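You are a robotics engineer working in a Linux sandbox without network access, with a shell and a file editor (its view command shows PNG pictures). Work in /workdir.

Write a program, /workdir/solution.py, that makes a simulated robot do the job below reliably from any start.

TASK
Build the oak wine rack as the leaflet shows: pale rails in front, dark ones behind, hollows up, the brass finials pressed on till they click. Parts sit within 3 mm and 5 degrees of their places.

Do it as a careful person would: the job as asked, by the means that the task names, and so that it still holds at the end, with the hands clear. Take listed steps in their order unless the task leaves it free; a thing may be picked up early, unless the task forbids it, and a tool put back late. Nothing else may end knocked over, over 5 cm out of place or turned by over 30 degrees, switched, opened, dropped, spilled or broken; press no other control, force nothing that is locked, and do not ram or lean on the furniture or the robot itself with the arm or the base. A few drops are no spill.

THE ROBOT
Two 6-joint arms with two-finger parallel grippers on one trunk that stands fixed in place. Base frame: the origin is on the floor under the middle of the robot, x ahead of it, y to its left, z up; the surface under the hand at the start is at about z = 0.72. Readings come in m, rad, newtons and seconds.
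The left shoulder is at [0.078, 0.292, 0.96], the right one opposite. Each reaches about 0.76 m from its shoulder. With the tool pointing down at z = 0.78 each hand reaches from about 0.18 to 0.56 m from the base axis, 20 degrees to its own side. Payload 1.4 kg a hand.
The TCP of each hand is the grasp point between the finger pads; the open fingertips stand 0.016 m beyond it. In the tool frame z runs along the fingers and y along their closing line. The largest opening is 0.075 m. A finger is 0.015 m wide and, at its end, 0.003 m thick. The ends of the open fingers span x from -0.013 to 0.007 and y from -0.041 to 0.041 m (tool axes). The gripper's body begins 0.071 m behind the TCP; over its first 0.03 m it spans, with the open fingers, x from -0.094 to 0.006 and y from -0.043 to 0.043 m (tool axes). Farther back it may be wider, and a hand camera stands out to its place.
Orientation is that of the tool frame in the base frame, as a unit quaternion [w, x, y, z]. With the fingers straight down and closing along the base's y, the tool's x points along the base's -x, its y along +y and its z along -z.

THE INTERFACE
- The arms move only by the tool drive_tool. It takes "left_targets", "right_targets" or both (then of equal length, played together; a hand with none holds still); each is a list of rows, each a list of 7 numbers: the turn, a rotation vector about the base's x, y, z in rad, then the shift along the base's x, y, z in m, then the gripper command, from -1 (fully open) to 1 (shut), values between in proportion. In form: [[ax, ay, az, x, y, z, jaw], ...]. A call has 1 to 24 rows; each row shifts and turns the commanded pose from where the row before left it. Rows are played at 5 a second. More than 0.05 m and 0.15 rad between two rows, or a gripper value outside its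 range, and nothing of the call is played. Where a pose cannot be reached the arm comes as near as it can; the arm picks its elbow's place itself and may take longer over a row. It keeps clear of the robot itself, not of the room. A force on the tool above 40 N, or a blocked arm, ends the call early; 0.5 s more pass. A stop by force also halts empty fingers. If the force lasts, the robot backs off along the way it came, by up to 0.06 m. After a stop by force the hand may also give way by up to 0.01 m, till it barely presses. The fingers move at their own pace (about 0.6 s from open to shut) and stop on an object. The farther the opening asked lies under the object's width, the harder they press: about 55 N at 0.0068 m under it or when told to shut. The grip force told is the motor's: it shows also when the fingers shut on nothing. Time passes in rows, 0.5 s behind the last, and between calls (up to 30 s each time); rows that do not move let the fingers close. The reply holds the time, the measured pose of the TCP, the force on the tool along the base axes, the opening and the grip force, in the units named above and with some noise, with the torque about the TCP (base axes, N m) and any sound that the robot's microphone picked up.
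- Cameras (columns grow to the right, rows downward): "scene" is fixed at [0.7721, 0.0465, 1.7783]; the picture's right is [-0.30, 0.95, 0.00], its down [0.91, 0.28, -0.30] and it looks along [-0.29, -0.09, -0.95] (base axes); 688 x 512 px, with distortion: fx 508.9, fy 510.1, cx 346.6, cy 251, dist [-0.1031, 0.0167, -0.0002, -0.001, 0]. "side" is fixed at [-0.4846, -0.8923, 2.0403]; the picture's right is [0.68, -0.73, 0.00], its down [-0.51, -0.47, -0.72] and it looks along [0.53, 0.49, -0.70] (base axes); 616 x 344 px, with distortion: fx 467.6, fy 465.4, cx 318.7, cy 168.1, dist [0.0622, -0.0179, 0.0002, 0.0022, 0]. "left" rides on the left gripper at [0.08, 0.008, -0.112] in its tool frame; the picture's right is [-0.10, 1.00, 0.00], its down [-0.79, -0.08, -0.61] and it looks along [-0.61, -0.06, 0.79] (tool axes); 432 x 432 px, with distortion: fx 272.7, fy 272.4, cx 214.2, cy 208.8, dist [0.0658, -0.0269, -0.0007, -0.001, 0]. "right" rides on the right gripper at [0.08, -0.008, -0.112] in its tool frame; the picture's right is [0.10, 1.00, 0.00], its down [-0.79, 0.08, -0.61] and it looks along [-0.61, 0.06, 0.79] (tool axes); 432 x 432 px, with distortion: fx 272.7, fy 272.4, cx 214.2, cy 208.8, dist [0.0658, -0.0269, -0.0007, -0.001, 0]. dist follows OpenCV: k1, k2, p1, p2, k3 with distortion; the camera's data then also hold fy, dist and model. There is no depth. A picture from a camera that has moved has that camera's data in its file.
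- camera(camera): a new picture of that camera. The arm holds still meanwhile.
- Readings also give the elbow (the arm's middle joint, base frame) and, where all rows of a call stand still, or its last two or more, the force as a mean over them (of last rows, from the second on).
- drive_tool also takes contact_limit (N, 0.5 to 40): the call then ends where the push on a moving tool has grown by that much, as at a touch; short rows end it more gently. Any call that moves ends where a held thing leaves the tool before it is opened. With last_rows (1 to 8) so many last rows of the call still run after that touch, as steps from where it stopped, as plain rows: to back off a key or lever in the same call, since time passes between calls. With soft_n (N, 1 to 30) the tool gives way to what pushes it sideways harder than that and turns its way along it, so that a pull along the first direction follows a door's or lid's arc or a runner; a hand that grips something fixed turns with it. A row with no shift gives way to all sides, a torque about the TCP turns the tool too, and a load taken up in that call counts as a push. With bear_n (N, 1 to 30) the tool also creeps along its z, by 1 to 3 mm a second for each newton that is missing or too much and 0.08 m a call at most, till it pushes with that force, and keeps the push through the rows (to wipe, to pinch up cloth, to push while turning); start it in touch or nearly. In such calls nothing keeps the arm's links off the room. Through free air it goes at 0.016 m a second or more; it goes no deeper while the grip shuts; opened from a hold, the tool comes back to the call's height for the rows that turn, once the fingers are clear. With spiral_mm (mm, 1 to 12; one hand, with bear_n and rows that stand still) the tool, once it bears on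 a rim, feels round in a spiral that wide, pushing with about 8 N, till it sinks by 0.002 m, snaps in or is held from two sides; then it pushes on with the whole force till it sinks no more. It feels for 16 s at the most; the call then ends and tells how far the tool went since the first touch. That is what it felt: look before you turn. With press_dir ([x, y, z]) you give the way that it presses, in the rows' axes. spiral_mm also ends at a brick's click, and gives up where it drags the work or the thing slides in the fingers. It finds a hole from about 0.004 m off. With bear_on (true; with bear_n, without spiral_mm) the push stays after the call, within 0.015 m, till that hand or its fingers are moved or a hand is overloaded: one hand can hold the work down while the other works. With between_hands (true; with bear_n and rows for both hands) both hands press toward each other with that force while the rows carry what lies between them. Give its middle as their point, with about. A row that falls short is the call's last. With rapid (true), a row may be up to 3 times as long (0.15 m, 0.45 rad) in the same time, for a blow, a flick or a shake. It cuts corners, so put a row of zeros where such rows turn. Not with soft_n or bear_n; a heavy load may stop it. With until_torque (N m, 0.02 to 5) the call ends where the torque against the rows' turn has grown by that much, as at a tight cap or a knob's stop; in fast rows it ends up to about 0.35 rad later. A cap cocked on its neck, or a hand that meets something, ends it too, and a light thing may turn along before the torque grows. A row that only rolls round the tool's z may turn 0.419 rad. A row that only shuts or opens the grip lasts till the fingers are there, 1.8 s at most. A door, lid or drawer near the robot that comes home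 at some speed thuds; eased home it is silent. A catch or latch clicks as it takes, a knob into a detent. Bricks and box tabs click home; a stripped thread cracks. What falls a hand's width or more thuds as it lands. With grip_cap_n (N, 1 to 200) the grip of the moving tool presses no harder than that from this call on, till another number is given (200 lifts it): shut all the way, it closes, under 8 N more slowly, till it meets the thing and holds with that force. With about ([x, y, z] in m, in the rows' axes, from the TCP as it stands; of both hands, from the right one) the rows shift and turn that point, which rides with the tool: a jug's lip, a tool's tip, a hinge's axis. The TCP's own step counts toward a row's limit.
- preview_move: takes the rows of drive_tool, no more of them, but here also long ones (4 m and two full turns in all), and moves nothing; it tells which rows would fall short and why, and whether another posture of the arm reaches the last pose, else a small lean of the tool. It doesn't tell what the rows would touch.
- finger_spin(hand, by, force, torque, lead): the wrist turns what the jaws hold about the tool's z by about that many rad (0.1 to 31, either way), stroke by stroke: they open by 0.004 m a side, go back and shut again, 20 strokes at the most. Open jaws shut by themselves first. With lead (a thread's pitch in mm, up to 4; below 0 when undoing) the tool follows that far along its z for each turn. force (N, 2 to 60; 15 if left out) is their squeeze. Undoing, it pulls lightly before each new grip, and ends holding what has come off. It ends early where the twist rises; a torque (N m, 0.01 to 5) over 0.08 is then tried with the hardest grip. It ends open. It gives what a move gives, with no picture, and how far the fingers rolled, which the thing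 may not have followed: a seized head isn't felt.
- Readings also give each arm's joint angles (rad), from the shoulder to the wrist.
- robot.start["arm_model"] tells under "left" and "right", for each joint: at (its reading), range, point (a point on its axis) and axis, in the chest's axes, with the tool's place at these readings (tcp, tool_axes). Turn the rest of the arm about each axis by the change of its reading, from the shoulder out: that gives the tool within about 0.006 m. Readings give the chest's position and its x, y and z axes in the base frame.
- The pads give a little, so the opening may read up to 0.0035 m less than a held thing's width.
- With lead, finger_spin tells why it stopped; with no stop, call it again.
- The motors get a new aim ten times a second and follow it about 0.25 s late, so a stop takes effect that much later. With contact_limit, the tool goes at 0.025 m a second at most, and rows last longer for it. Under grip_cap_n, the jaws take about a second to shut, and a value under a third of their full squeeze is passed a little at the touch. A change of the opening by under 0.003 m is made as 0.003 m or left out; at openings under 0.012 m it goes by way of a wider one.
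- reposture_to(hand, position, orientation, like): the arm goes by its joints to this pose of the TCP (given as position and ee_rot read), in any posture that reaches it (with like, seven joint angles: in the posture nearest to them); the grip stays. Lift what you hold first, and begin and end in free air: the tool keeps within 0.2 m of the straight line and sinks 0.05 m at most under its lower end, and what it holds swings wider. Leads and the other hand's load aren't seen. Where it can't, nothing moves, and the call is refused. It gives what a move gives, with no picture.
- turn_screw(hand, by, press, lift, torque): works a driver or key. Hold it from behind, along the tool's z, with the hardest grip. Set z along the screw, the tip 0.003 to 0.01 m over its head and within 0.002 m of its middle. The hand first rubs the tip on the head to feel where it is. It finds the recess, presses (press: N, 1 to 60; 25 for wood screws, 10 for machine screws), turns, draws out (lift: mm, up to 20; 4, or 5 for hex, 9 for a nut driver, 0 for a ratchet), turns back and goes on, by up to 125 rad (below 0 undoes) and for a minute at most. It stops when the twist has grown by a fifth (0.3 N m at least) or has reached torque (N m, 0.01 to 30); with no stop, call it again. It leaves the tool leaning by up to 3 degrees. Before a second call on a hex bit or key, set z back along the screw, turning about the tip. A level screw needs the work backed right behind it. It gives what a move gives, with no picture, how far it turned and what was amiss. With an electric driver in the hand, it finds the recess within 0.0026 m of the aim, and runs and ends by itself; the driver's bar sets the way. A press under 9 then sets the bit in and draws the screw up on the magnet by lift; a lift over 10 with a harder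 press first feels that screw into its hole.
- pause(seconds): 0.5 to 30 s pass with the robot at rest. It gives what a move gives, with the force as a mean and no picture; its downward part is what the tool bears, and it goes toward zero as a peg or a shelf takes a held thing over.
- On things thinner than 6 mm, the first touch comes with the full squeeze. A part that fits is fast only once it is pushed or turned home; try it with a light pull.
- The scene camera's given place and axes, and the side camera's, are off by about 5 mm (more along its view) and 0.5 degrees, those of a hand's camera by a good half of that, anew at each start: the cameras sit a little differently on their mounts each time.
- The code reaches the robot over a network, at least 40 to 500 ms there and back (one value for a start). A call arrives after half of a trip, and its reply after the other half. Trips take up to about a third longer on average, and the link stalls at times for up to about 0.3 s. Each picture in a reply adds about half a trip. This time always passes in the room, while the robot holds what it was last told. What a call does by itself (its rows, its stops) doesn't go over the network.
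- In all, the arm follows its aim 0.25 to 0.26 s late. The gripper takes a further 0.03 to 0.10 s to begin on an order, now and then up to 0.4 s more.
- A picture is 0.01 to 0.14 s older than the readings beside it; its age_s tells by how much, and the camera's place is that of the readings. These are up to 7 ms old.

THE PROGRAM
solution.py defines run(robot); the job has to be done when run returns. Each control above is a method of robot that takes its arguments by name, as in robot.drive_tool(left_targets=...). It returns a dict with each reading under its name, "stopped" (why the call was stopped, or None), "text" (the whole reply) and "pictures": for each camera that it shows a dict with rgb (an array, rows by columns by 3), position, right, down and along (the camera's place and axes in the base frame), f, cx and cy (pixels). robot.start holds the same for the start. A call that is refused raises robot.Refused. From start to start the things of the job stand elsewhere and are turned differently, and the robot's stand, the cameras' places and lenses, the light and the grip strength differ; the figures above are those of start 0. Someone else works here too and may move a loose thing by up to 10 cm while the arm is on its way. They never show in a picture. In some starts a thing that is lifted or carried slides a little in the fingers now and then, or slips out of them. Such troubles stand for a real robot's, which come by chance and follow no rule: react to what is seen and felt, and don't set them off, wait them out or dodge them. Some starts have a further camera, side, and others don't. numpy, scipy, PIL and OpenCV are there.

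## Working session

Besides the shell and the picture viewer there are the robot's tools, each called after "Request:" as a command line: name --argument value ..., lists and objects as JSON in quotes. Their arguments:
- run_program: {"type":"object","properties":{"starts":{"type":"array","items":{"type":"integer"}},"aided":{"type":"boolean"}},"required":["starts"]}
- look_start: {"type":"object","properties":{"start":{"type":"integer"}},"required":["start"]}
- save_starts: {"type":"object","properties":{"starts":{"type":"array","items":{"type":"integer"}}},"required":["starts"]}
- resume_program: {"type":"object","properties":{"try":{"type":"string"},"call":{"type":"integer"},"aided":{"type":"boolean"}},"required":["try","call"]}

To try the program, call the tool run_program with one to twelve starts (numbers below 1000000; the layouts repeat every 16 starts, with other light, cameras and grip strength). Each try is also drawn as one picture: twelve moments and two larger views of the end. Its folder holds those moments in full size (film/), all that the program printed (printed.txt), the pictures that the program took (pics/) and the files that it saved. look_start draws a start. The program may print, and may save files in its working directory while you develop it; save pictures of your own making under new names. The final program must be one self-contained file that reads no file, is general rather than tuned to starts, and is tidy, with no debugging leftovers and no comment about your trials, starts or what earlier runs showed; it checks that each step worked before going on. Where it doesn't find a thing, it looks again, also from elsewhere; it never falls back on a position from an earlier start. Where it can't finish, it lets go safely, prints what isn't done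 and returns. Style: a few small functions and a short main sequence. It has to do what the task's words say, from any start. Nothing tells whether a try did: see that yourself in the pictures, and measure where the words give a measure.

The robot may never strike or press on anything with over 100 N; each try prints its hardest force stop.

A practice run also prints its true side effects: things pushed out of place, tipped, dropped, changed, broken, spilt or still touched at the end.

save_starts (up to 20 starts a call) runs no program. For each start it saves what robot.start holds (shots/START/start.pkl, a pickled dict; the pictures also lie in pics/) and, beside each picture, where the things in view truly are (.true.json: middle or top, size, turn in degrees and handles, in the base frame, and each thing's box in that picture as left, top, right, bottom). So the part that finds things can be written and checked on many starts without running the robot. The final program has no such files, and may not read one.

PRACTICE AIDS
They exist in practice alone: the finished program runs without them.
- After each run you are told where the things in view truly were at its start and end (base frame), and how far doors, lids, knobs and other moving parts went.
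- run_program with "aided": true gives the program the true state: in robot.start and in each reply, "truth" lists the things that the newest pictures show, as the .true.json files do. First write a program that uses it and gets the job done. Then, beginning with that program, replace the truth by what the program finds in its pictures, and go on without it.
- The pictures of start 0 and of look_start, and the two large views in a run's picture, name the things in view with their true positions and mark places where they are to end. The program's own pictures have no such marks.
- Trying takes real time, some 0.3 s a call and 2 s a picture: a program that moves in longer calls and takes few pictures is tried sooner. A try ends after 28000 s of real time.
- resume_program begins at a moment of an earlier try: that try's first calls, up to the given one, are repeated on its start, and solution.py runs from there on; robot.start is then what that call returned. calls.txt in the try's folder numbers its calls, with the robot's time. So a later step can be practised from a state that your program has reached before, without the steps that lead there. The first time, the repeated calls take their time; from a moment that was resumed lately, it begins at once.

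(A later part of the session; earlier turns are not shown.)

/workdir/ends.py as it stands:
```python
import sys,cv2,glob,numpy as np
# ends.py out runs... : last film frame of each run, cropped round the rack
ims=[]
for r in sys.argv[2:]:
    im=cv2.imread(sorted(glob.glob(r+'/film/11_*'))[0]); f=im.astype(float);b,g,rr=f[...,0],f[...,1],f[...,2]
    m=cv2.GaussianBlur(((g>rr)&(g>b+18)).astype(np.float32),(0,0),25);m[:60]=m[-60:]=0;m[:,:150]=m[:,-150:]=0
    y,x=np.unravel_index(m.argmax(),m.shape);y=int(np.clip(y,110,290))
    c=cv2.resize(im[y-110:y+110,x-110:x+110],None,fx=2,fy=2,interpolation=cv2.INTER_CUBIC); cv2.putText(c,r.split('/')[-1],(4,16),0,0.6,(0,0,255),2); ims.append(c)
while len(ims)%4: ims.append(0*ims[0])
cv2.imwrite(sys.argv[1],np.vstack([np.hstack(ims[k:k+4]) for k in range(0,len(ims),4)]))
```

Request:
run_program --starts '[320,321,322,323,324,325,326,327,328,329]' --aided false

```text
start 320: the program ran to its end; ended at 1520 s after 775 calls; force stops 0; side effects: none; picture: runs/033_start320/film.png
truly, at the start (base frame, m): pale neck rail middle [0.45, 0.09, 0.75], turned 0.0 degrees; dark bottle rail middle [0.45, -0.27, 0.75], turned 0.0 degrees; turned post middle [0.55, 0.262, 0.793], turned -90.0 degrees; turned post middle [0.488, 0.262, 0.793], turned -90.0 degrees; turned post middle [0.426, 0.262, 0.793], turned -90.0 degrees; turned post middle [0.364, 0.262, 0.793], turned -90.0 degrees; pale neck rail middle [0.45, 0.146, 0.75], turned 0.0 degrees; dark bottle rail middle [0.45, -0.326, 0.75], turned 0.0 degrees; turned post middle [0.55, -0.442, 0.793], turned -90.0 degrees; turned post middle [0.488, -0.442, 0.793], turned -90.0 degrees; turned post middle [0.426, -0.442, 0.793], turned -90.0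 degrees; turned post middle [0.364, -0.442, 0.793], turned -90.0 degrees; pale neck rail middle [0.45, 0.202, 0.75], turned 0.0 degrees; dark bottle rail middle [0.45, -0.382, 0.75], turned 0.0 degrees; side tie middle [0.307, 0.02, 0.751], turned 0.0 degrees; side tie middle [0.307, -0.2, 0.751], turned 0.0 degrees
truly, at the end (base frame, m): pale neck rail middle [0.39, -0.09, 0.766], turned -90.0 degrees; dark bottle rail middle [0.55, -0.09, 0.766], turned 90.0 degrees; turned post middle [0.55, 0.02, 0.833], turned -92.0 degrees; turned post middle [0.55, 0.019, 0.925], turned -119.0 degrees; turned post middle [0.39, 0.02, 0.925], turned -105.0 degrees; turned post middle [0.39, 0.02, 0.833], turned -110.0 degrees; pale neck rail middle [0.39, -0.09, 0.858], turned -90.0 degrees; dark bottle rail middle [0.55, -0.09, 0.858], turned 90.0 degrees; turned post middle [0.55, -0.2, 0.833], turned -59.0 degrees; turned post middle [0.549, -0.2, 0.925], turned -61.0 degrees; turned post middle [0.389, -0.2, 0.925], turned -57.0 degrees; turned post middle [0.39, -0.2, 0.833], turned -46.0 degrees; pale neck rail middle [0.39, -0.09, 0.95], turned -90.0 degrees; dark bottle rail middle [0.549, -0.091, 0.95], turned 90.0 degrees; side tie middle [0.47, 0.02, 0.966], turned 90.0 degrees; side tie middle [0.47, -0.2, 0.966], turned -90.0 degrees
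The rack is built.

start 321: the program ran to its end; ended at 1518 s after 849 calls; force stops 0; side effects: none; picture: runs/033_start321/film.png
truly, at the start (base frame, m): pale neck rail middle [0.5, 0.14, 0.75], turned 0.0 degrees; dark bottle rail middle [0.5, -0.22, 0.75], turned 0.0 degrees; turned post middle [0.6, 0.312, 0.793], turned -90.0 degrees; turned post middle [0.538, 0.312, 0.793], turned -90.0 degrees; turned post middle [0.476, 0.312, 0.793], turned -90.0 degrees; turned post middle [0.414, 0.312, 0.793], turned -90.0 degrees; pale neck rail middle [0.5, 0.196, 0.75], turned 0.0 degrees; dark bottle rail middle [0.5, -0.276, 0.75], turned 0.0 degrees; turned post middle [0.6, -0.392, 0.793], turned -90.0 degrees; turned post middle [0.538, -0.392, 0.793], turned -90.0 degrees; turned post middle [0.476, -0.392, 0.793], turned -90.0 degrees; turned post middle [0.414, -0.392, 0.793], turned -90.0 degrees; pale neck rail middle [0.5, 0.252, 0.75], turned 0.0 degrees; dark bottle rail middle [0.5, -0.332, 0.75], turned 0.0 degrees; side tie middle [0.357, 0.07, 0.751], turned 0.0 degrees; side tie middle [0.357, -0.15, 0.751], turned 0.0 degrees
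truly, at the end (base frame, m): pale neck rail middle [0.44, -0.04, 0.766], turned -90.0 degrees; dark bottle rail middle [0.6, -0.04, 0.766], turned 90.0 degrees; turned post middle [0.6, 0.069, 0.925], turned -135.0 degrees; turned post middle [0.6, 0.069, 0.833], turned 179.0 degrees; turned post middle [0.44, 0.07, 0.925], turned -121.0 degrees; turned post middle [0.44, 0.07, 0.833], turned -121.0 degrees; pale neck rail middle [0.44, -0.041, 0.858], turned -90.0 degrees; dark bottle rail middle [0.6, -0.04, 0.858], turned 90.0 degrees; turned post middle [0.6, -0.15, 0.833], turned -45.0 degrees; turned post middle [0.599, -0.151, 0.925], turned -74.0 degrees; turned post middle [0.439, -0.15, 0.925], turned -60.0 degrees; turned post middle [0.44, -0.15, 0.833], turned -61.0 degrees; pale neck rail middle [0.439, -0.04, 0.95], turned -90.0 degrees; dark bottle rail middle [0.599, -0.041, 0.95], turned 90.0 degrees; side tie middle [0.52, 0.069, 0.966], turned 90.0 degrees; side tie middle [0.519, -0.151, 0.966], turned -90.0 degrees
finial, tier 3: left hand out of reach, approached as far as the arm can
finial, tier 3: the part has slipped out of the fingers
finial, tier 3: the part has slipped out of the fingers
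The rack is built.

start 322: the program ran to its end; ended at 1424 s after 840 calls; force stops 0; side effects: none; picture: runs/033_start322/film.png
truly, at the start (base frame, m): pale neck rail middle [0.55, 0.19, 0.75], turned 0.0 degrees; dark bottle rail middle [0.55, -0.17, 0.75], turned 0.0 degrees; turned post middle [0.65, 0.362, 0.793], turned -90.0 degrees; turned post middle [0.588, 0.362, 0.793], turned -90.0 degrees; turned post middle [0.526, 0.362, 0.793], turned -90.0 degrees; turned post middle [0.464, 0.362, 0.793], turned -90.0 degrees; pale neck rail middle [0.55, 0.246, 0.75], turned 0.0 degrees; dark bottle rail middle [0.55, -0.226, 0.75], turned 0.0 degrees; turned post middle [0.65, -0.342, 0.793], turned -90.0 degrees; turned post middle [0.588, -0.342, 0.793], turned -90.0 degrees; turned post middle [0.526, -0.342, 0.793], turned -90.0 degrees; turned post middle [0.464, -0.342, 0.793], turned -90.0 degrees; pale neck rail middle [0.55, 0.302, 0.75], turned 0.0 degrees; dark bottle rail middle [0.55, -0.282, 0.75], turned 0.0 degrees; side tie middle [0.407, 0.12, 0.751], turned 0.0 degrees; side tie middle [0.407, -0.1, 0.751], turned 0.0 degrees
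truly, at the end (base frame, m): pale neck rail middle [0.49, 0.01, 0.766], turned -90.0 degrees; dark bottle rail middle [0.65, 0.01, 0.766], turned 90.0 degrees; turned post middle [0.649, 0.12, 0.925], turned -135.0 degrees; turned post middle [0.65, 0.12, 0.833], turned -180.0 degrees; turned post middle [0.489, 0.12, 0.925], turned -120.0 degrees; turned post middle [0.49, 0.12, 0.833], turned -134.0 degrees; pale neck rail middle [0.49, 0.01, 0.858], turned -90.0 degrees; dark bottle rail middle [0.65, 0.01, 0.858], turned 90.0 degrees; turned post middle [0.65, -0.1, 0.925], turned -44.0 degrees; turned post middle [0.65, -0.1, 0.833], turned 1.0 degrees; turned post middle [0.489, -0.1, 0.925], turned -61.0 degrees; turned post middle [0.49, -0.1, 0.833], turned -59.0 degrees; pale neck rail middle [0.489, 0.01, 0.95], turned -90.0 degrees; dark bottle rail middle [0.65, 0.01, 0.95], turned 90.0 degrees; side tie middle [0.57, 0.12, 0.966], turned 90.0 degrees; side tie middle [0.57, -0.1, 0.966], turned -90.0 degrees
The rack is built.

start 323: the program ran to its end; ended at 1375 s after 779 calls; force stops 0; side effects: none; picture: runs/033_start323/film.png
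truly, at the start (base frame, m): pale neck rail middle [0.5, 0.04, 0.75], turned 0.0 degrees; dark bottle rail middle [0.5, -0.32, 0.75], turned 0.0 degrees; turned post middle [0.6, 0.212, 0.793], turned -90.0 degrees; turned post middle [0.538, 0.212, 0.793], turned -90.0 degrees; turned post middle [0.476, 0.212, 0.793], turned -90.0 degrees; turned post middle [0.414, 0.212, 0.793], turned -90.0 degrees; pale neck rail middle [0.5, 0.096, 0.75], turned 0.0 degrees; dark bottle rail middle [0.5, -0.376, 0.75], turned 0.0 degrees; turned post middle [0.6, -0.492, 0.793], turned -90.0 degrees; turned post middle [0.538, -0.492, 0.793], turned -90.0 degrees; turned post middle [0.476, -0.492, 0.793], turned -90.0 degrees; turned post middle [0.414, -0.492, 0.793], turned -90.0 degrees; pale neck rail middle [0.5, 0.152, 0.75], turned 0.0 degrees; dark bottle rail middle [0.5, -0.432, 0.75], turned 0.0 degrees; side tie middle [0.357, -0.03, 0.751], turned 0.0 degrees; side tie middle [0.357, -0.25, 0.751], turned 0.0 degrees
truly, at the end (base frame, m): pale neck rail middle [0.44, -0.14, 0.766], turned -90.0 degrees; dark bottle rail middle [0.6, -0.14, 0.766], turned 90.0 degrees; turned post middle [0.6, -0.03, 0.833], turned -46.0 degrees; turned post middle [0.601, -0.031, 0.925], turned -47.0 degrees; turned post middle [0.44, -0.03, 0.925], turned -125.0 degrees; turned post middle [0.44, -0.03, 0.833], turned -118.0 degrees; pale neck rail middle [0.441, -0.14, 0.858], turned -90.0 degrees; dark bottle rail middle [0.6, -0.14, 0.858], turned 90.0 degrees; turned post middle [0.6, -0.25, 0.925], turned -60.0 degrees; turned post middle [0.6, -0.25, 0.833], turned -60.0 degrees; turned post middle [0.441, -0.25, 0.925], turned -45.0 degrees; turned post middle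 [0.44, -0.25, 0.833], turned -46.0 degrees; pale neck rail middle [0.441, -0.14, 0.95], turned -90.0 degrees; dark bottle rail middle [0.6, -0.14, 0.95], turned 90.0 degrees; side tie middle [0.521, -0.03, 0.966], turned 90.0 degrees; side tie middle [0.52, -0.25, 0.966], turned -90.0 degrees
The rack is built.

start 324: the program ran to its end; ended at 1552 s after 816 calls; force stops 0; side effects: none; picture: runs/033_start324/film.png
truly, at the start (base frame, m): pale neck rail middle [0.45, 0.09, 0.75], turned 0.0 degrees; dark bottle rail middle [0.45, -0.27, 0.75], turned 0.0 degrees; turned post middle [0.55, 0.262, 0.793], turned -90.0 degrees; turned post middle [0.488, 0.262, 0.793], turned -90.0 degrees; turned post middle [0.426, 0.262, 0.793], turned -90.0 degrees; turned post middle [0.364, 0.262, 0.793], turned -90.0 degrees; pale neck rail middle [0.45, 0.146, 0.75], turned 0.0 degrees; dark bottle rail middle [0.45, -0.326, 0.75], turned 0.0 degrees; turned post middle [0.55, -0.442, 0.793], turned -90.0 degrees; turned post middle [0.488, -0.442, 0.793], turned -90.0 degrees; turned post middle [0.426, -0.442, 0.793], turned -90.0 degrees; turned post middle [0.364, -0.442, 0.793], turned -90.0 degrees; pale neck rail middle [0.45, 0.202, 0.75], turned 0.0 degrees; dark bottle rail middle [0.45, -0.382, 0.75], turned 0.0 degrees; side tie middle [0.307, 0.02, 0.751], turned 0.0 degrees; side tie middle [0.307, -0.2, 0.751], turned 0.0 degrees
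truly, at the end (base frame, m): pale neck rail middle [0.39, -0.091, 0.766], turned -90.0 degrees; dark bottle rail middle [0.55, -0.091, 0.766], turned 90.0 degrees; turned post middle [0.55, 0.019, 0.833], turned -89.0 degrees; turned post middle [0.551, 0.019, 0.925], turned -117.0 degrees; turned post middle [0.39, 0.02, 0.925], turned -103.0 degrees; turned post middle [0.39, 0.02, 0.833], turned -121.0 degrees; pale neck rail middle [0.39, -0.09, 0.858], turned -90.0 degrees; dark bottle rail middle [0.55, -0.091, 0.858], turned 90.0 degrees; turned post middle [0.55, -0.2, 0.833], turned -58.0 degrees; turned post middle [0.549, -0.201, 0.925], turned -59.0 degrees; turned post middle [0.39, -0.2, 0.925], turned -59.0 degrees; turned post middle [0.39, -0.2, 0.833], turned -59.0 degrees; pale neck rail middle [0.39, -0.09, 0.95], turned -90.0 degrees; dark bottle rail middle [0.55, -0.09, 0.95], turned 90.0 degrees; side tie middle [0.471, 0.019, 0.966], turned 90.0 degrees; side tie middle [0.47, -0.2, 0.966], turned -90.0 degrees
dark rail, tier 2: the hand does not get round the dark rail
dark rail, tier 2: the hand does not get round the dark rail
dark rail, tier 2: the hand does not get round the dark rail
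dark rail, tier 2: the hand does not get round the dark rail
The rack is built.

start 325: the program ran to its end; ended at 1464 s after 814 calls; force stops 0; side effects: none; picture: runs/033_start325/film.png
truly, at the start (base frame, m): pale neck rail middle [0.45, 0.04, 0.75], turned 0.0 degrees; dark bottle rail middle [0.45, -0.32, 0.75], turned 0.0 degrees; turned post middle [0.55, 0.212, 0.793], turned -90.0 degrees; turned post middle [0.488, 0.212, 0.793], turned -90.0 degrees; turned post middle [0.426, 0.212, 0.793], turned -90.0 degrees; turned post middle [0.364, 0.212, 0.793], turned -90.0 degrees; pale neck rail middle [0.45, 0.096, 0.75], turned 0.0 degrees; dark bottle rail middle [0.45, -0.376, 0.75], turned 0.0 degrees; turned post middle [0.55, -0.492, 0.793], turned -90.0 degrees; turned post middle [0.488, -0.492, 0.793], turned -90.0 degrees; turned post middle [0.426, -0.492, 0.793], turned -90.0 degrees; turned post middle [0.364, -0.492, 0.793], turned -90.0 degrees; pale neck rail middle [0.45, 0.152, 0.75], turned 0.0 degrees; dark bottle rail middle [0.45, -0.432, 0.75], turned 0.0 degrees; side tie middle [0.307, -0.03, 0.751], turned 0.0 degrees; side tie middle [0.307, -0.25, 0.751], turned 0.0 degrees
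truly, at the end (base frame, m): pale neck rail middle [0.39, -0.14, 0.766], turned 90.0 degrees; dark bottle rail middle [0.549, -0.141, 0.766], turned -90.0 degrees; turned post middle [0.55, -0.031, 0.833], turned -44.0 degrees; turned post middle [0.549, -0.031, 0.925], turned -140.0 degrees; turned post middle [0.39, -0.031, 0.925], turned -120.0 degrees; turned post middle [0.39, -0.031, 0.833], turned -121.0 degrees; pale neck rail middle [0.39, -0.141, 0.858], turned -90.0 degrees; dark bottle rail middle [0.55, -0.14, 0.858], turned -90.0 degrees; turned post middle [0.55, -0.25, 0.833], turned -60.0 degrees; turned post middle [0.549, -0.25, 0.925], turned -60.0 degrees; turned post middle [0.39, -0.251, 0.925], turned -60.0 degrees; turned post middle [0.39, -0.25, 0.833], turned -60.0 degrees; pale neck rail middle [0.389, -0.141, 0.95], turned -90.0 degrees; dark bottle rail middle [0.549, -0.14, 0.95], turned 90.0 degrees; side tie middle [0.469, -0.031, 0.966], turned 90.0 degrees; side tie middle [0.47, -0.249, 0.966], turned -90.0 degrees
pale rail, tier 1: the pale rail has been moved
finial, tier 3: the right arm is held back
The rack is built.

start 326: the program ran to its end; ended at 1576 s after 882 calls; force stops 0; side effects: none; picture: runs/033_start326/film.png
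truly, at the start (base frame, m): pale neck rail middle [0.5, 0.19, 0.75], turned 0.0 degrees; dark bottle rail middle [0.5, -0.17, 0.75], turned 0.0 degrees; turned post middle [0.6, 0.362, 0.793], turned -90.0 degrees; turned post middle [0.538, 0.362, 0.793], turned -90.0 degrees; turned post middle [0.476, 0.362, 0.793], turned -90.0 degrees; turned post middle [0.414, 0.362, 0.793], turned -90.0 degrees; pale neck rail middle [0.5, 0.246, 0.75], turned 0.0 degrees; dark bottle rail middle [0.5, -0.226, 0.75], turned 0.0 degrees; turned post middle [0.6, -0.342, 0.793], turned -90.0 degrees; turned post middle [0.538, -0.342, 0.793], turned -90.0 degrees; turned post middle [0.476, -0.342, 0.793], turned -90.0 degrees; turned post middle [0.414, -0.342, 0.793], turned -90.0 degrees; pale neck rail middle [0.5, 0.302, 0.75], turned 0.0 degrees; dark bottle rail middle [0.5, -0.282, 0.75], turned 0.0 degrees; side tie middle [0.357, 0.12, 0.751], turned 0.0 degrees; side tie middle [0.357, -0.1, 0.751], turned 0.0 degrees
truly, at the end (base frame, m): pale neck rail middle [0.44, 0.01, 0.766], turned -90.0 degrees; dark bottle rail middle [0.6, 0.01, 0.766], turned -90.0 degrees; turned post middle [0.6, 0.12, 0.833], turned -136.0 degrees; turned post middle [0.6, 0.12, 0.925], turned -106.0 degrees; turned post middle [0.44, 0.119, 0.925], turned -135.0 degrees; turned post middle [0.44, 0.12, 0.833], turned -87.0 degrees; pale neck rail middle [0.44, 0.009, 0.858], turned -90.0 degrees; dark bottle rail middle [0.6, 0.01, 0.858], turned 90.0 degrees; turned post middle [0.6, -0.1, 0.833], turned -45.0 degrees; turned post middle [0.6, -0.1, 0.925], turned -74.0 degrees; turned post middle [0.439, -0.1, 0.925], turned -45.0 degrees; turned post middle [0.44,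 -0.1, 0.833], turned -48.0 degrees; pale neck rail middle [0.44, 0.009, 0.95], turned -90.0 degrees; dark bottle rail middle [0.6, 0.01, 0.95], turned 90.0 degrees; side tie middle [0.52, 0.12, 0.966], turned 90.0 degrees; side tie middle [0.52, -0.1, 0.966], turned -90.0 degrees
post, tier 1: the post does not lie as it seemed to
pale rail, tier 3: the pale rail is not seen where it should be
pale rail, tier 3: the part has slipped out of the fingers
finial, tier 3: the part has slipped out of the fingers
The rack is built.

start 327: the program ran to its end; ended at 1602 s after 806 calls; force stops 0; side effects: none; picture: runs/033_start327/film.png
truly, at the start (base frame, m): pale neck rail middle [0.45, 0.24, 0.75], turned 0.0 degrees; dark bottle rail middle [0.45, -0.12, 0.75], turned 0.0 degrees; turned post middle [0.55, 0.412, 0.793], turned -90.0 degrees; turned post middle [0.488, 0.412, 0.793], turned -90.0 degrees; turned post middle [0.426, 0.412, 0.793], turned -90.0 degrees; turned post middle [0.364, 0.412, 0.793], turned -90.0 degrees; pale neck rail middle [0.45, 0.296, 0.75], turned 0.0 degrees; dark bottle rail middle [0.45, -0.176, 0.75], turned 0.0 degrees; turned post middle [0.55, -0.292, 0.793], turned -90.0 degrees; turned post middle [0.488, -0.292, 0.793], turned -90.0 degrees; turned post middle [0.426, -0.292, 0.793], turned -90.0 degrees; turned post middle [0.364, -0.292, 0.793], turned -90.0 degrees; pale neck rail middle [0.45, 0.352, 0.75], turned 0.0 degrees; dark bottle rail middle [0.45, -0.232, 0.75], turned 0.0 degrees; side tie middle [0.307, 0.17, 0.751], turned 0.0 degrees; side tie middle [0.307, -0.05, 0.751], turned 0.0 degrees
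truly, at the end (base frame, m): pale neck rail middle [0.389, 0.06, 0.95], turned 90.0 degrees; dark bottle rail middle [0.55, 0.06, 0.766], turned -90.0 degrees; turned post middle [0.55, 0.169, 0.833], turned -120.0 degrees; turned post middle [0.55, 0.17, 0.925], turned -120.0 degrees; turned post middle [0.39, 0.17, 0.925], turned -122.0 degrees; turned post middle [0.39, 0.17, 0.833], turned -121.0 degrees; pale neck rail middle [0.39, 0.06, 0.766], turned -90.0 degrees; dark bottle rail middle [0.55, 0.06, 0.858], turned 90.0 degrees; turned post middle [0.55, -0.05, 0.833], turned -31.0 degrees; turned post middle [0.39, -0.05, 0.925], turned -60.0 degrees; turned post middle [0.55, -0.05, 0.925], turned -62.0 degrees; turned post middle [0.39, -0.05, 0.833], turned -75.0 degrees; pale neck rail middle [0.39, 0.06, 0.858], turned -90.0 degrees; dark bottle rail middle [0.549, 0.06, 0.95], turned 90.0 degrees; side tie middle [0.469, 0.169, 0.966], turned 90.0 degrees; side tie middle [0.469, -0.05, 0.966], turned -90.0 degrees
pale rail, tier 1: the pale rail does not lie as it seemed to
post, tier 2: the post is not seen where it should be
The rack is built.

start 328: the program ran to its end; ended at 1540 s after 788 calls; force stops 0; side effects: none; picture: runs/033_start328/film.png
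truly, at the start (base frame, m): pale neck rail middle [0.5, 0.09, 0.75], turned 0.0 degrees; dark bottle rail middle [0.5, -0.27, 0.75], turned 0.0 degrees; turned post middle [0.6, 0.262, 0.793], turned -90.0 degrees; turned post middle [0.538, 0.262, 0.793], turned -90.0 degrees; turned post middle [0.476, 0.262, 0.793], turned -90.0 degrees; turned post middle [0.414, 0.262, 0.793], turned -90.0 degrees; pale neck rail middle [0.5, 0.146, 0.75], turned 0.0 degrees; dark bottle rail middle [0.5, -0.326, 0.75], turned 0.0 degrees; turned post middle [0.6, -0.442, 0.793], turned -90.0 degrees; turned post middle [0.538, -0.442, 0.793], turned -90.0 degrees; turned post middle [0.476, -0.442, 0.793], turned -90.0 degrees; turned post middle [0.414, -0.442, 0.793], turned -90.0 degrees; pale neck rail middle [0.5, 0.202, 0.75], turned 0.0 degrees; dark bottle rail middle [0.5, -0.382, 0.75], turned 0.0 degrees; side tie middle [0.357, 0.02, 0.751], turned 0.0 degrees; side tie middle [0.357, -0.2, 0.751], turned 0.0 degrees
truly, at the end (base frame, m): pale neck rail middle [0.44, -0.09, 0.766], turned -90.0 degrees; dark bottle rail middle [0.6, -0.09, 0.766], turned 90.0 degrees; turned post middle [0.601, 0.019, 0.925], turned -91.0 degrees; turned post middle [0.6, 0.019, 0.833], turned -44.0 degrees; turned post middle [0.441, 0.019, 0.925], turned -121.0 degrees; turned post middle [0.44, 0.019, 0.833], turned -107.0 degrees; pale neck rail middle [0.441, -0.091, 0.858], turned -90.0 degrees; dark bottle rail middle [0.6, -0.09, 0.858], turned 90.0 degrees; turned post middle [0.6, -0.2, 0.833], turned -47.0 degrees; turned post middle [0.599, -0.2, 0.925], turned -74.0 degrees; turned post middle [0.44, -0.201, 0.925], turned -61.0 degrees; turned post middle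 [0.44, -0.201, 0.833], turned -58.0 degrees; pale neck rail middle [0.441, -0.09, 0.95], turned -90.0 degrees; dark bottle rail middle [0.6, -0.091, 0.95], turned 90.0 degrees; side tie middle [0.521, 0.019, 0.966], turned 90.0 degrees; side tie middle [0.52, -0.201, 0.966], turned -90.0 degrees
The rack is built.

start 329: the program ran to its end; ended at 1693 s after 876 calls; force stops 0; side effects: none; picture: runs/033_start329/film.png
truly, at the start (base frame, m): pale neck rail middle [0.45, 0.14, 0.75], turned 0.0 degrees; dark bottle rail middle [0.45, -0.22, 0.75], turned 0.0 degrees; turned post middle [0.55, 0.312, 0.793], turned -90.0 degrees; turned post middle [0.488, 0.312, 0.793], turned -90.0 degrees; turned post middle [0.426, 0.312, 0.793], turned -90.0 degrees; turned post middle [0.364, 0.312, 0.793], turned -90.0 degrees; pale neck rail middle [0.45, 0.196, 0.75], turned 0.0 degrees; dark bottle rail middle [0.45, -0.276, 0.75], turned 0.0 degrees; turned post middle [0.55, -0.392, 0.793], turned -90.0 degrees; turned post middle [0.488, -0.392, 0.793], turned -90.0 degrees; turned post middle [0.426, -0.392, 0.793], turned -90.0 degrees; turned post middle [0.364, -0.392, 0.793], turned -90.0 degrees; pale neck rail middle [0.45, 0.252, 0.75], turned 0.0 degrees; dark bottle rail middle [0.45, -0.332, 0.75], turned 0.0 degrees; side tie middle [0.307, 0.07, 0.751], turned 0.0 degrees; side tie middle [0.307, -0.15, 0.751], turned 0.0 degrees
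truly, at the end (base frame, m): pale neck rail middle [0.389, -0.04, 0.766], turned -90.0 degrees; dark bottle rail middle [0.55, -0.041, 0.766], turned 90.0 degrees; turned post middle [0.55, 0.07, 0.833], turned -150.0 degrees; turned post middle [0.549, 0.07, 0.925], turned -123.0 degrees; turned post middle [0.39, 0.07, 0.925], turned -121.0 degrees; turned post middle [0.39, 0.07, 0.833], turned -114.0 degrees; pale neck rail middle [0.39, -0.041, 0.858], turned -90.0 degrees; dark bottle rail middle [0.55, -0.04, 0.858], turned -90.0 degrees; turned post middle [0.55, -0.15, 0.833], turned -58.0 degrees; turned post middle [0.549, -0.15, 0.925], turned -58.0 degrees; turned post middle [0.39, -0.15, 0.925], turned -44.0 degrees; turned post middle [0.39, -0.15, 0.833], turned -45.0 degrees; pale neck rail middle [0.39, -0.04, 0.95], turned -90.0 degrees; dark bottle rail middle [0.549, -0.04, 0.95], turned 90.0 degrees; side tie middle [0.469, 0.069, 0.966], turned 90.0 degrees; side tie middle [0.469, -0.15, 0.966], turned -90.0 degrees
tie, tier 3: the part has slipped out of the fingers
finial, tier 3: the part has slipped out of the fingers
The rack is built.
```

```bash
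cd /workdir && python3 ends.py /tmp/e.png runs/033_* && ls runs/033_start320 runs/033_start320/film && for d in runs/033_*; do echo $d snaps=$(grep -c -i snap $d/calls.txt) thuds=$(grep -c -i thud $d/calls.txt); done; tail -3 runs/033_start320/calls.txt | cut -c1-300; cmp solution.py solution_033.py && echo same
```

```text
runs/033_start320:
calls.txt
film
film.png
pics
printed.txt
solution.py

runs/033_start320/film:
00_0s.png
01_51s.png
02_145s.png
03_220s.png
04_419s.png
05_598s.png
06_743s.png
07_879s.png
08_1089s.png
09_1215s.png
10_1379s.png
11_1520s.png
runs/033_start320 snaps=0 thuds=0
runs/033_start321 snaps=0 thuds=0
runs/033_start322 snaps=0 thuds=0
runs/033_start323 snaps=0 thuds=0
runs/033_start324 snaps=0 thuds=0
runs/033_start325 snaps=0 thuds=0
runs/033_start326 snaps=0 thuds=0
runs/033_start327 snaps=0 thuds=0
runs/033_start328 snaps=0 thuds=0
runs/033_start329 snaps=0 thuds=0
773 1515.9 s drive_tool
774 1516.8 s drive_tool
775 1520.4 s drive_tool
same
```

View /tmp/e.png

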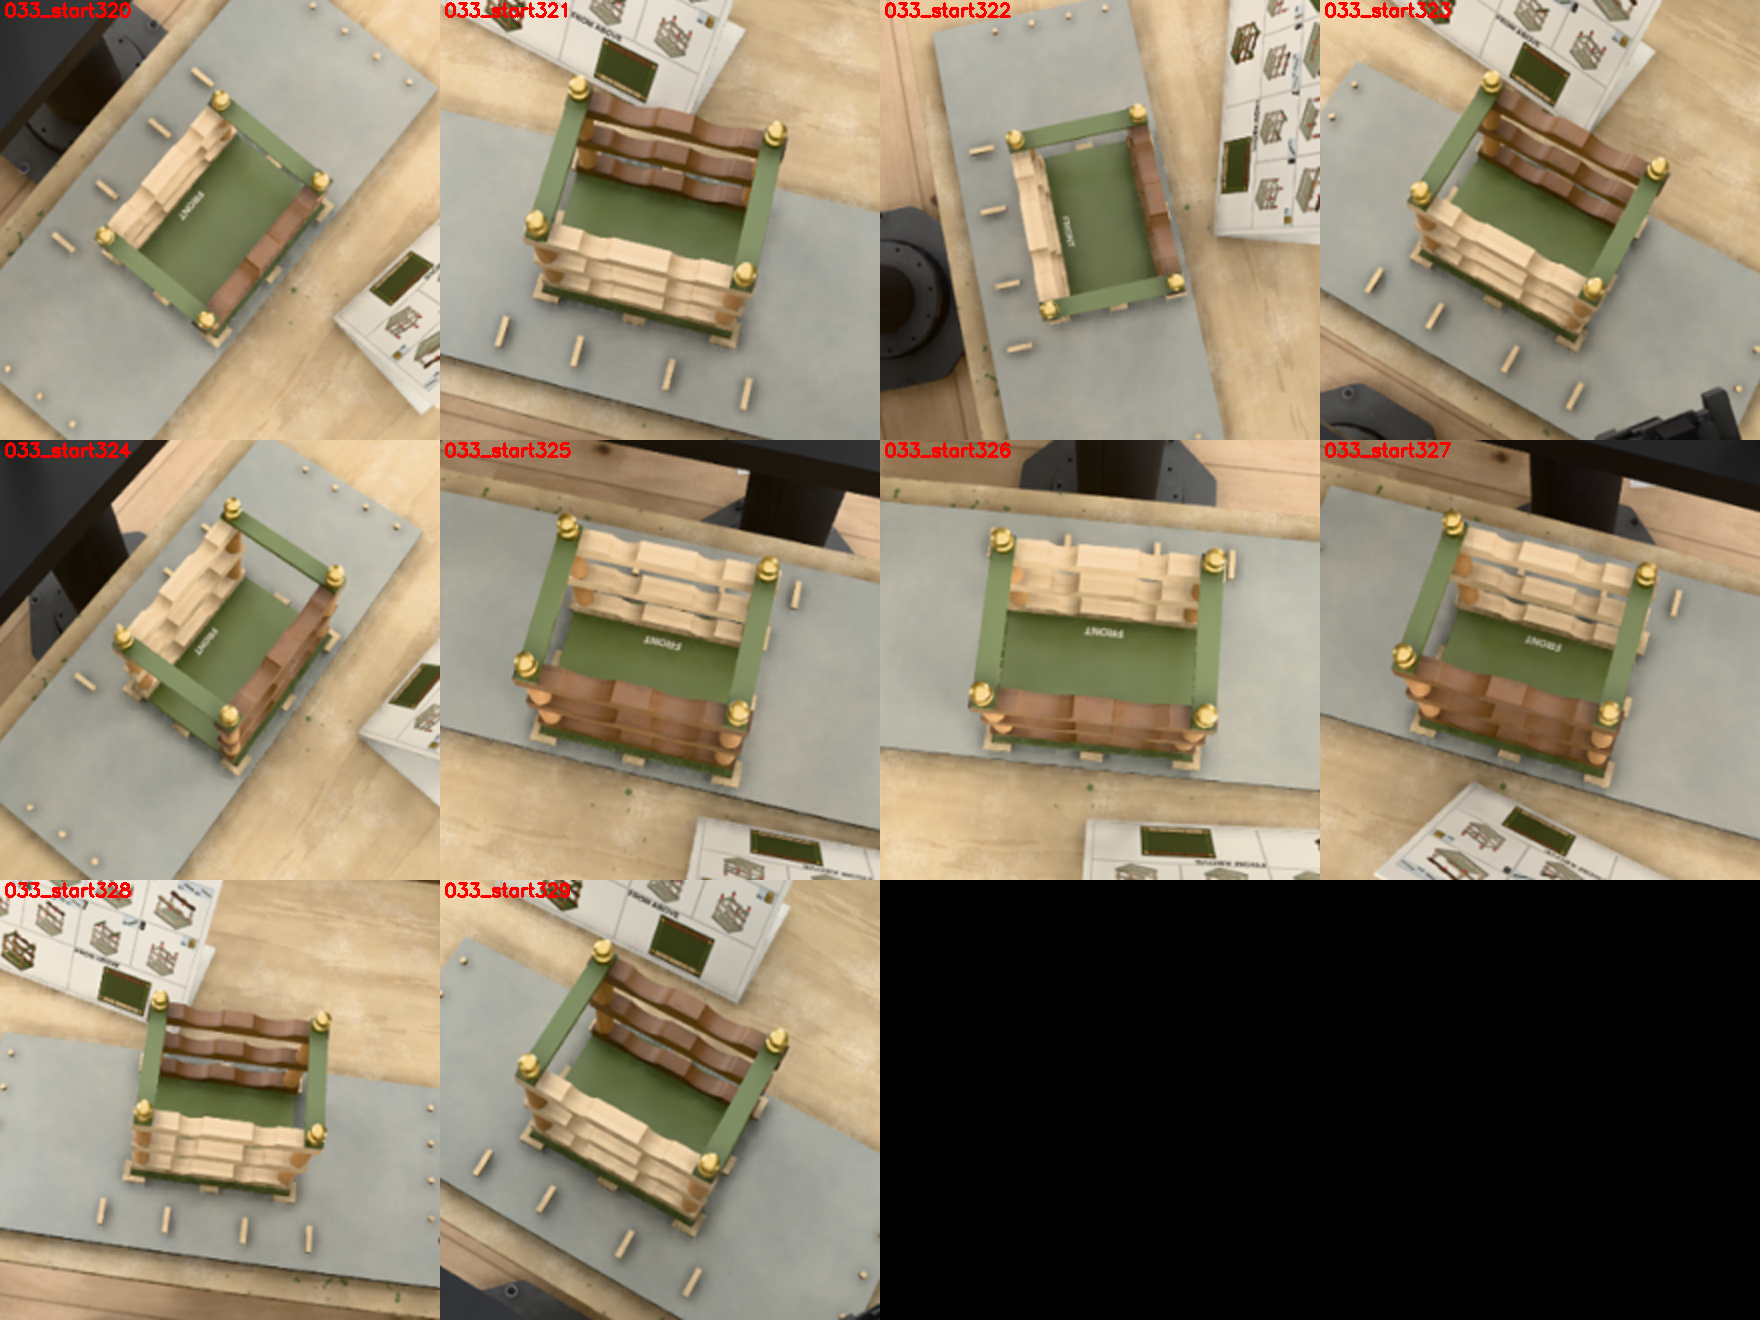

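```bash
cd /workdir && python3 - <<'E'
import glob,cv2,numpy as np
rows=[]
for s in (320,322,324,326):
    fs=[f for f in sorted(glob.glob(f'runs/033_start{s}/pics/*.png')+glob.glob(f'runs/033_start{s}/pics/*.jpg')) if 'left' in f or 'right' in f]
    fs=fs[int(len(fs)*0.62):];sc=[]
    for f in fs:
        im=cv2.imread(f).astype(float);b,g,r=im[...,0],im[...,1],im[...,2]
        sc.append((((r>g+18)&(r<175)&(r>70)&(g-b<30)&(g>b))[:260].mean(),f))
    n=len(fs)//4;pick=[max(sc[k*n:(k+1)*n])[1] for k in range(4)];ims=[]
    for f in pick:
        im=cv2.imread(f)[:300].copy();cv2.putText(im,f[14:17]+' '+f.split('/')[-1],(4,16),0,0.55,(0,0,255),2);ims.append(im)
    rows.append(np.hstack(ims));print(s,len(fs))
cv2.imwrite('/tmp/h.png',np.vstack(rows))
E
```

```text
320 109
322 113
324 113
326 117
```

View /tmp/h.png

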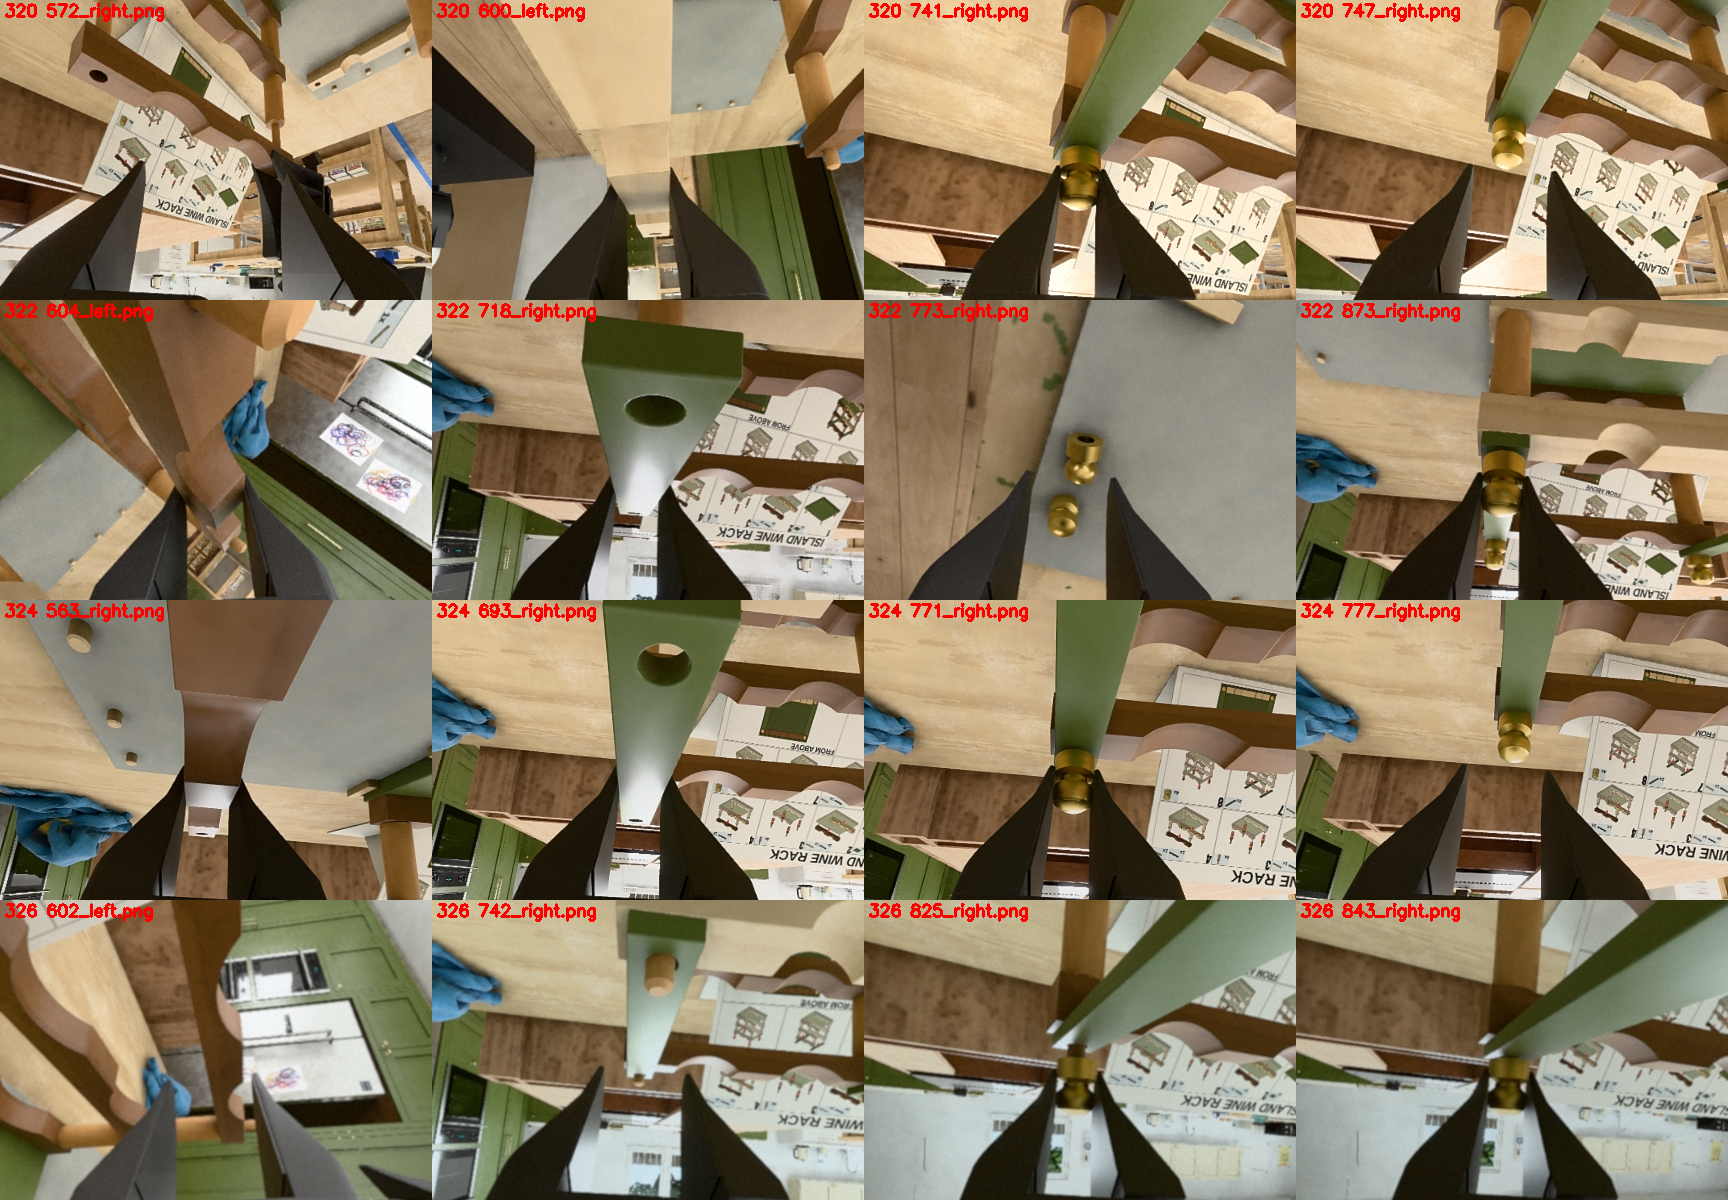

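```bash
cd /workdir && python3 - <<'E'
import glob,cv2,numpy as np
rows=[]
for k in ('04','05','07'):
    ims=[]
    for s in (320,322,324,326):
        r=f'runs/033_start{s}';im=cv2.imread(glob.glob(r+'/film/11_*')[0]);f=im.astype(float);b,g,rr=f[...,0],f[...,1],f[...,2]
        m=cv2.GaussianBlur(((g>rr)&(g>b+18)).astype(np.float32),(0,0),25);m[:60]=m[-60:]=0;m[:,:150]=m[:,-150:]=0
        y,x=np.unravel_index(m.argmax(),m.shape);y=int(np.clip(y,110,290));fn=glob.glob(r+f'/film/{k}_*')[0]
        c=cv2.resize(cv2.imread(fn)[y-85:y+85,x-85:x+85],(430,430),interpolation=cv2.INTER_CUBIC);cv2.putText(c,f'{s} '+fn.split('/')[-1],(4,16),0,0.6,(0,0,255),2);ims.append(c)
    rows.append(np.hstack(ims))
cv2.imwrite('/tmp/f.png',np.vstack(rows))
E
cmp solution.py runs/033_start329/solution.py && echo "final file is the one that ran"; grep -n -i -E "#.*(start|trial|run |debug|todo)" solution.py | head; grep -n "print(" solution.py
```

```text
final file is the one that ran
2311:            print(f"{seat.kind}, tier {seat.tier + 1}: {trouble}")
2338:        print(trouble)
2341:    print("Not done: " + ", ".join(undone) if undone else "The rack is built.")
```

View /tmp/f.png

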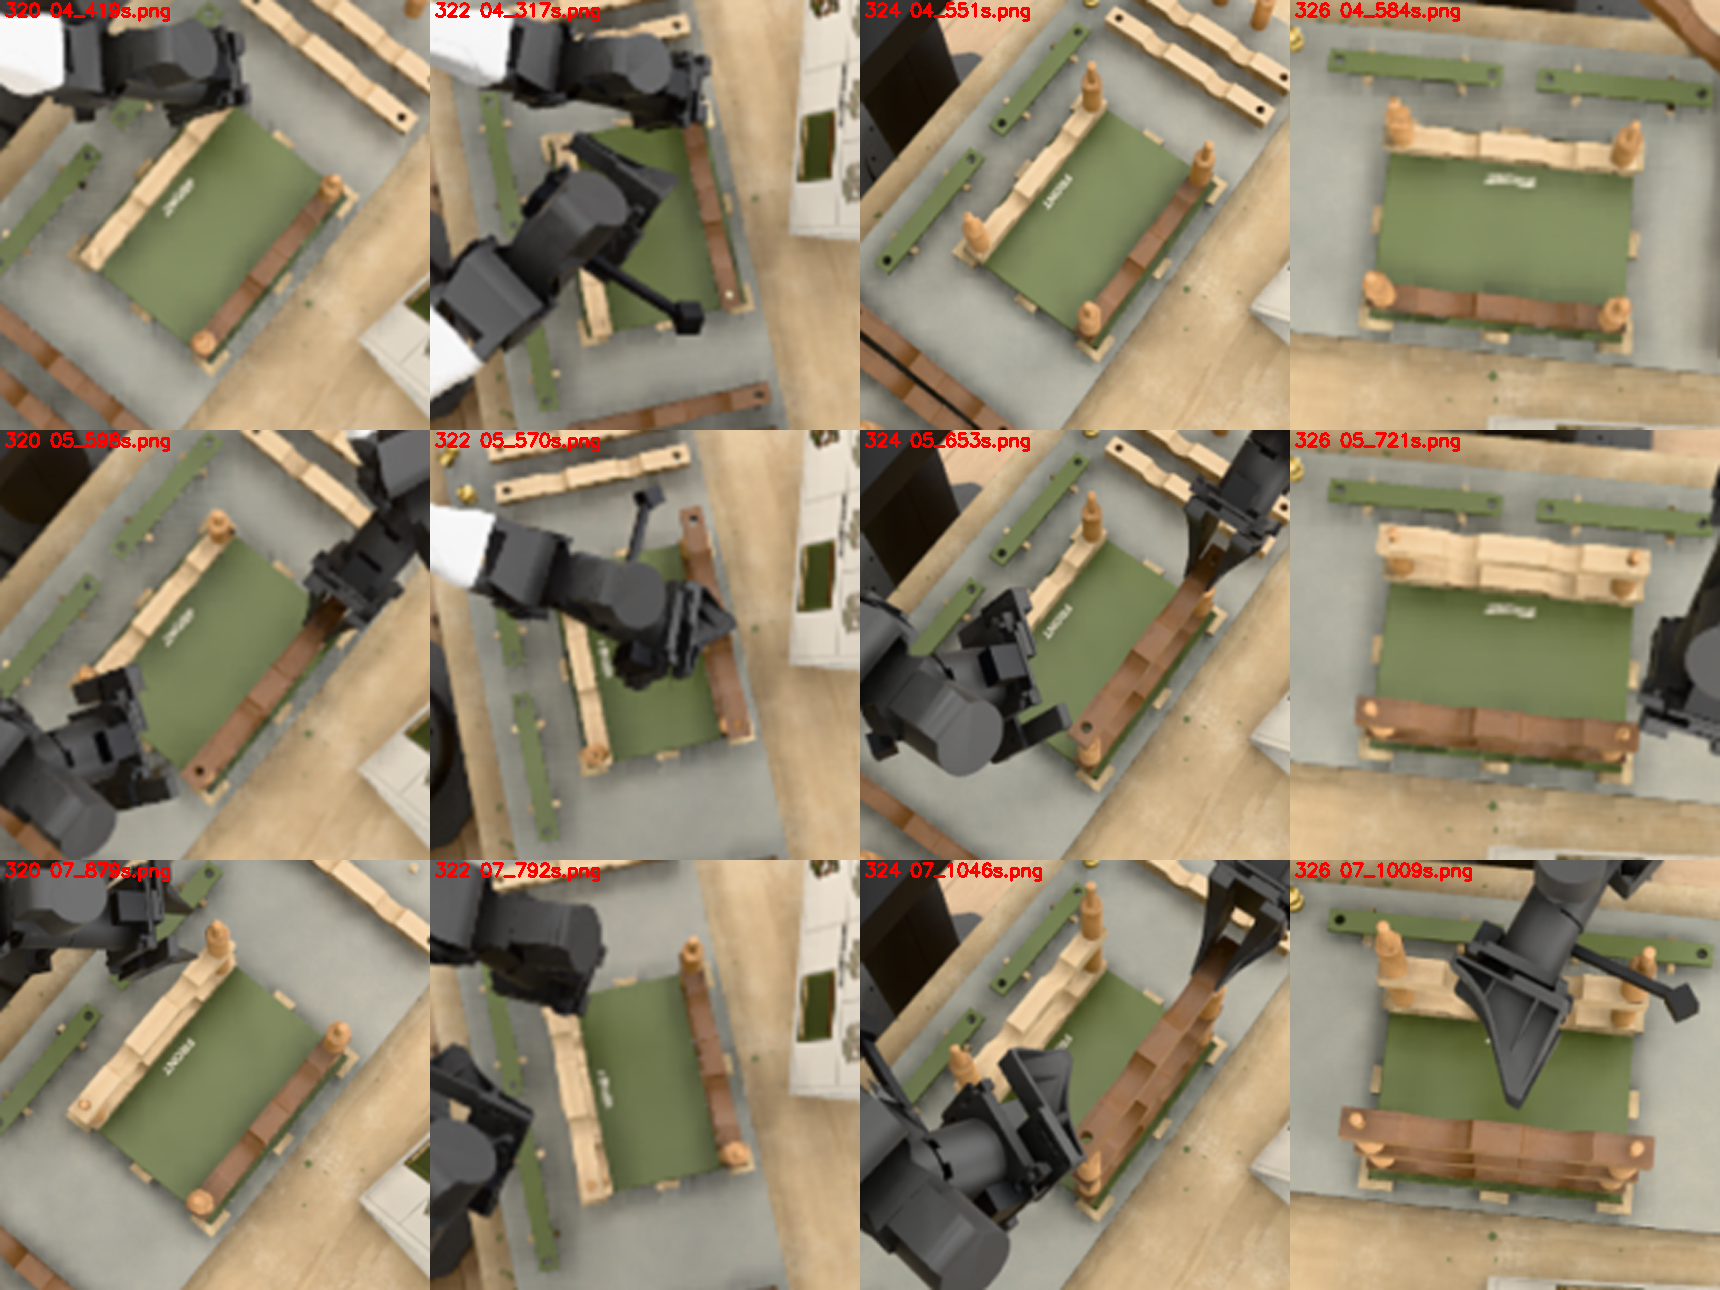

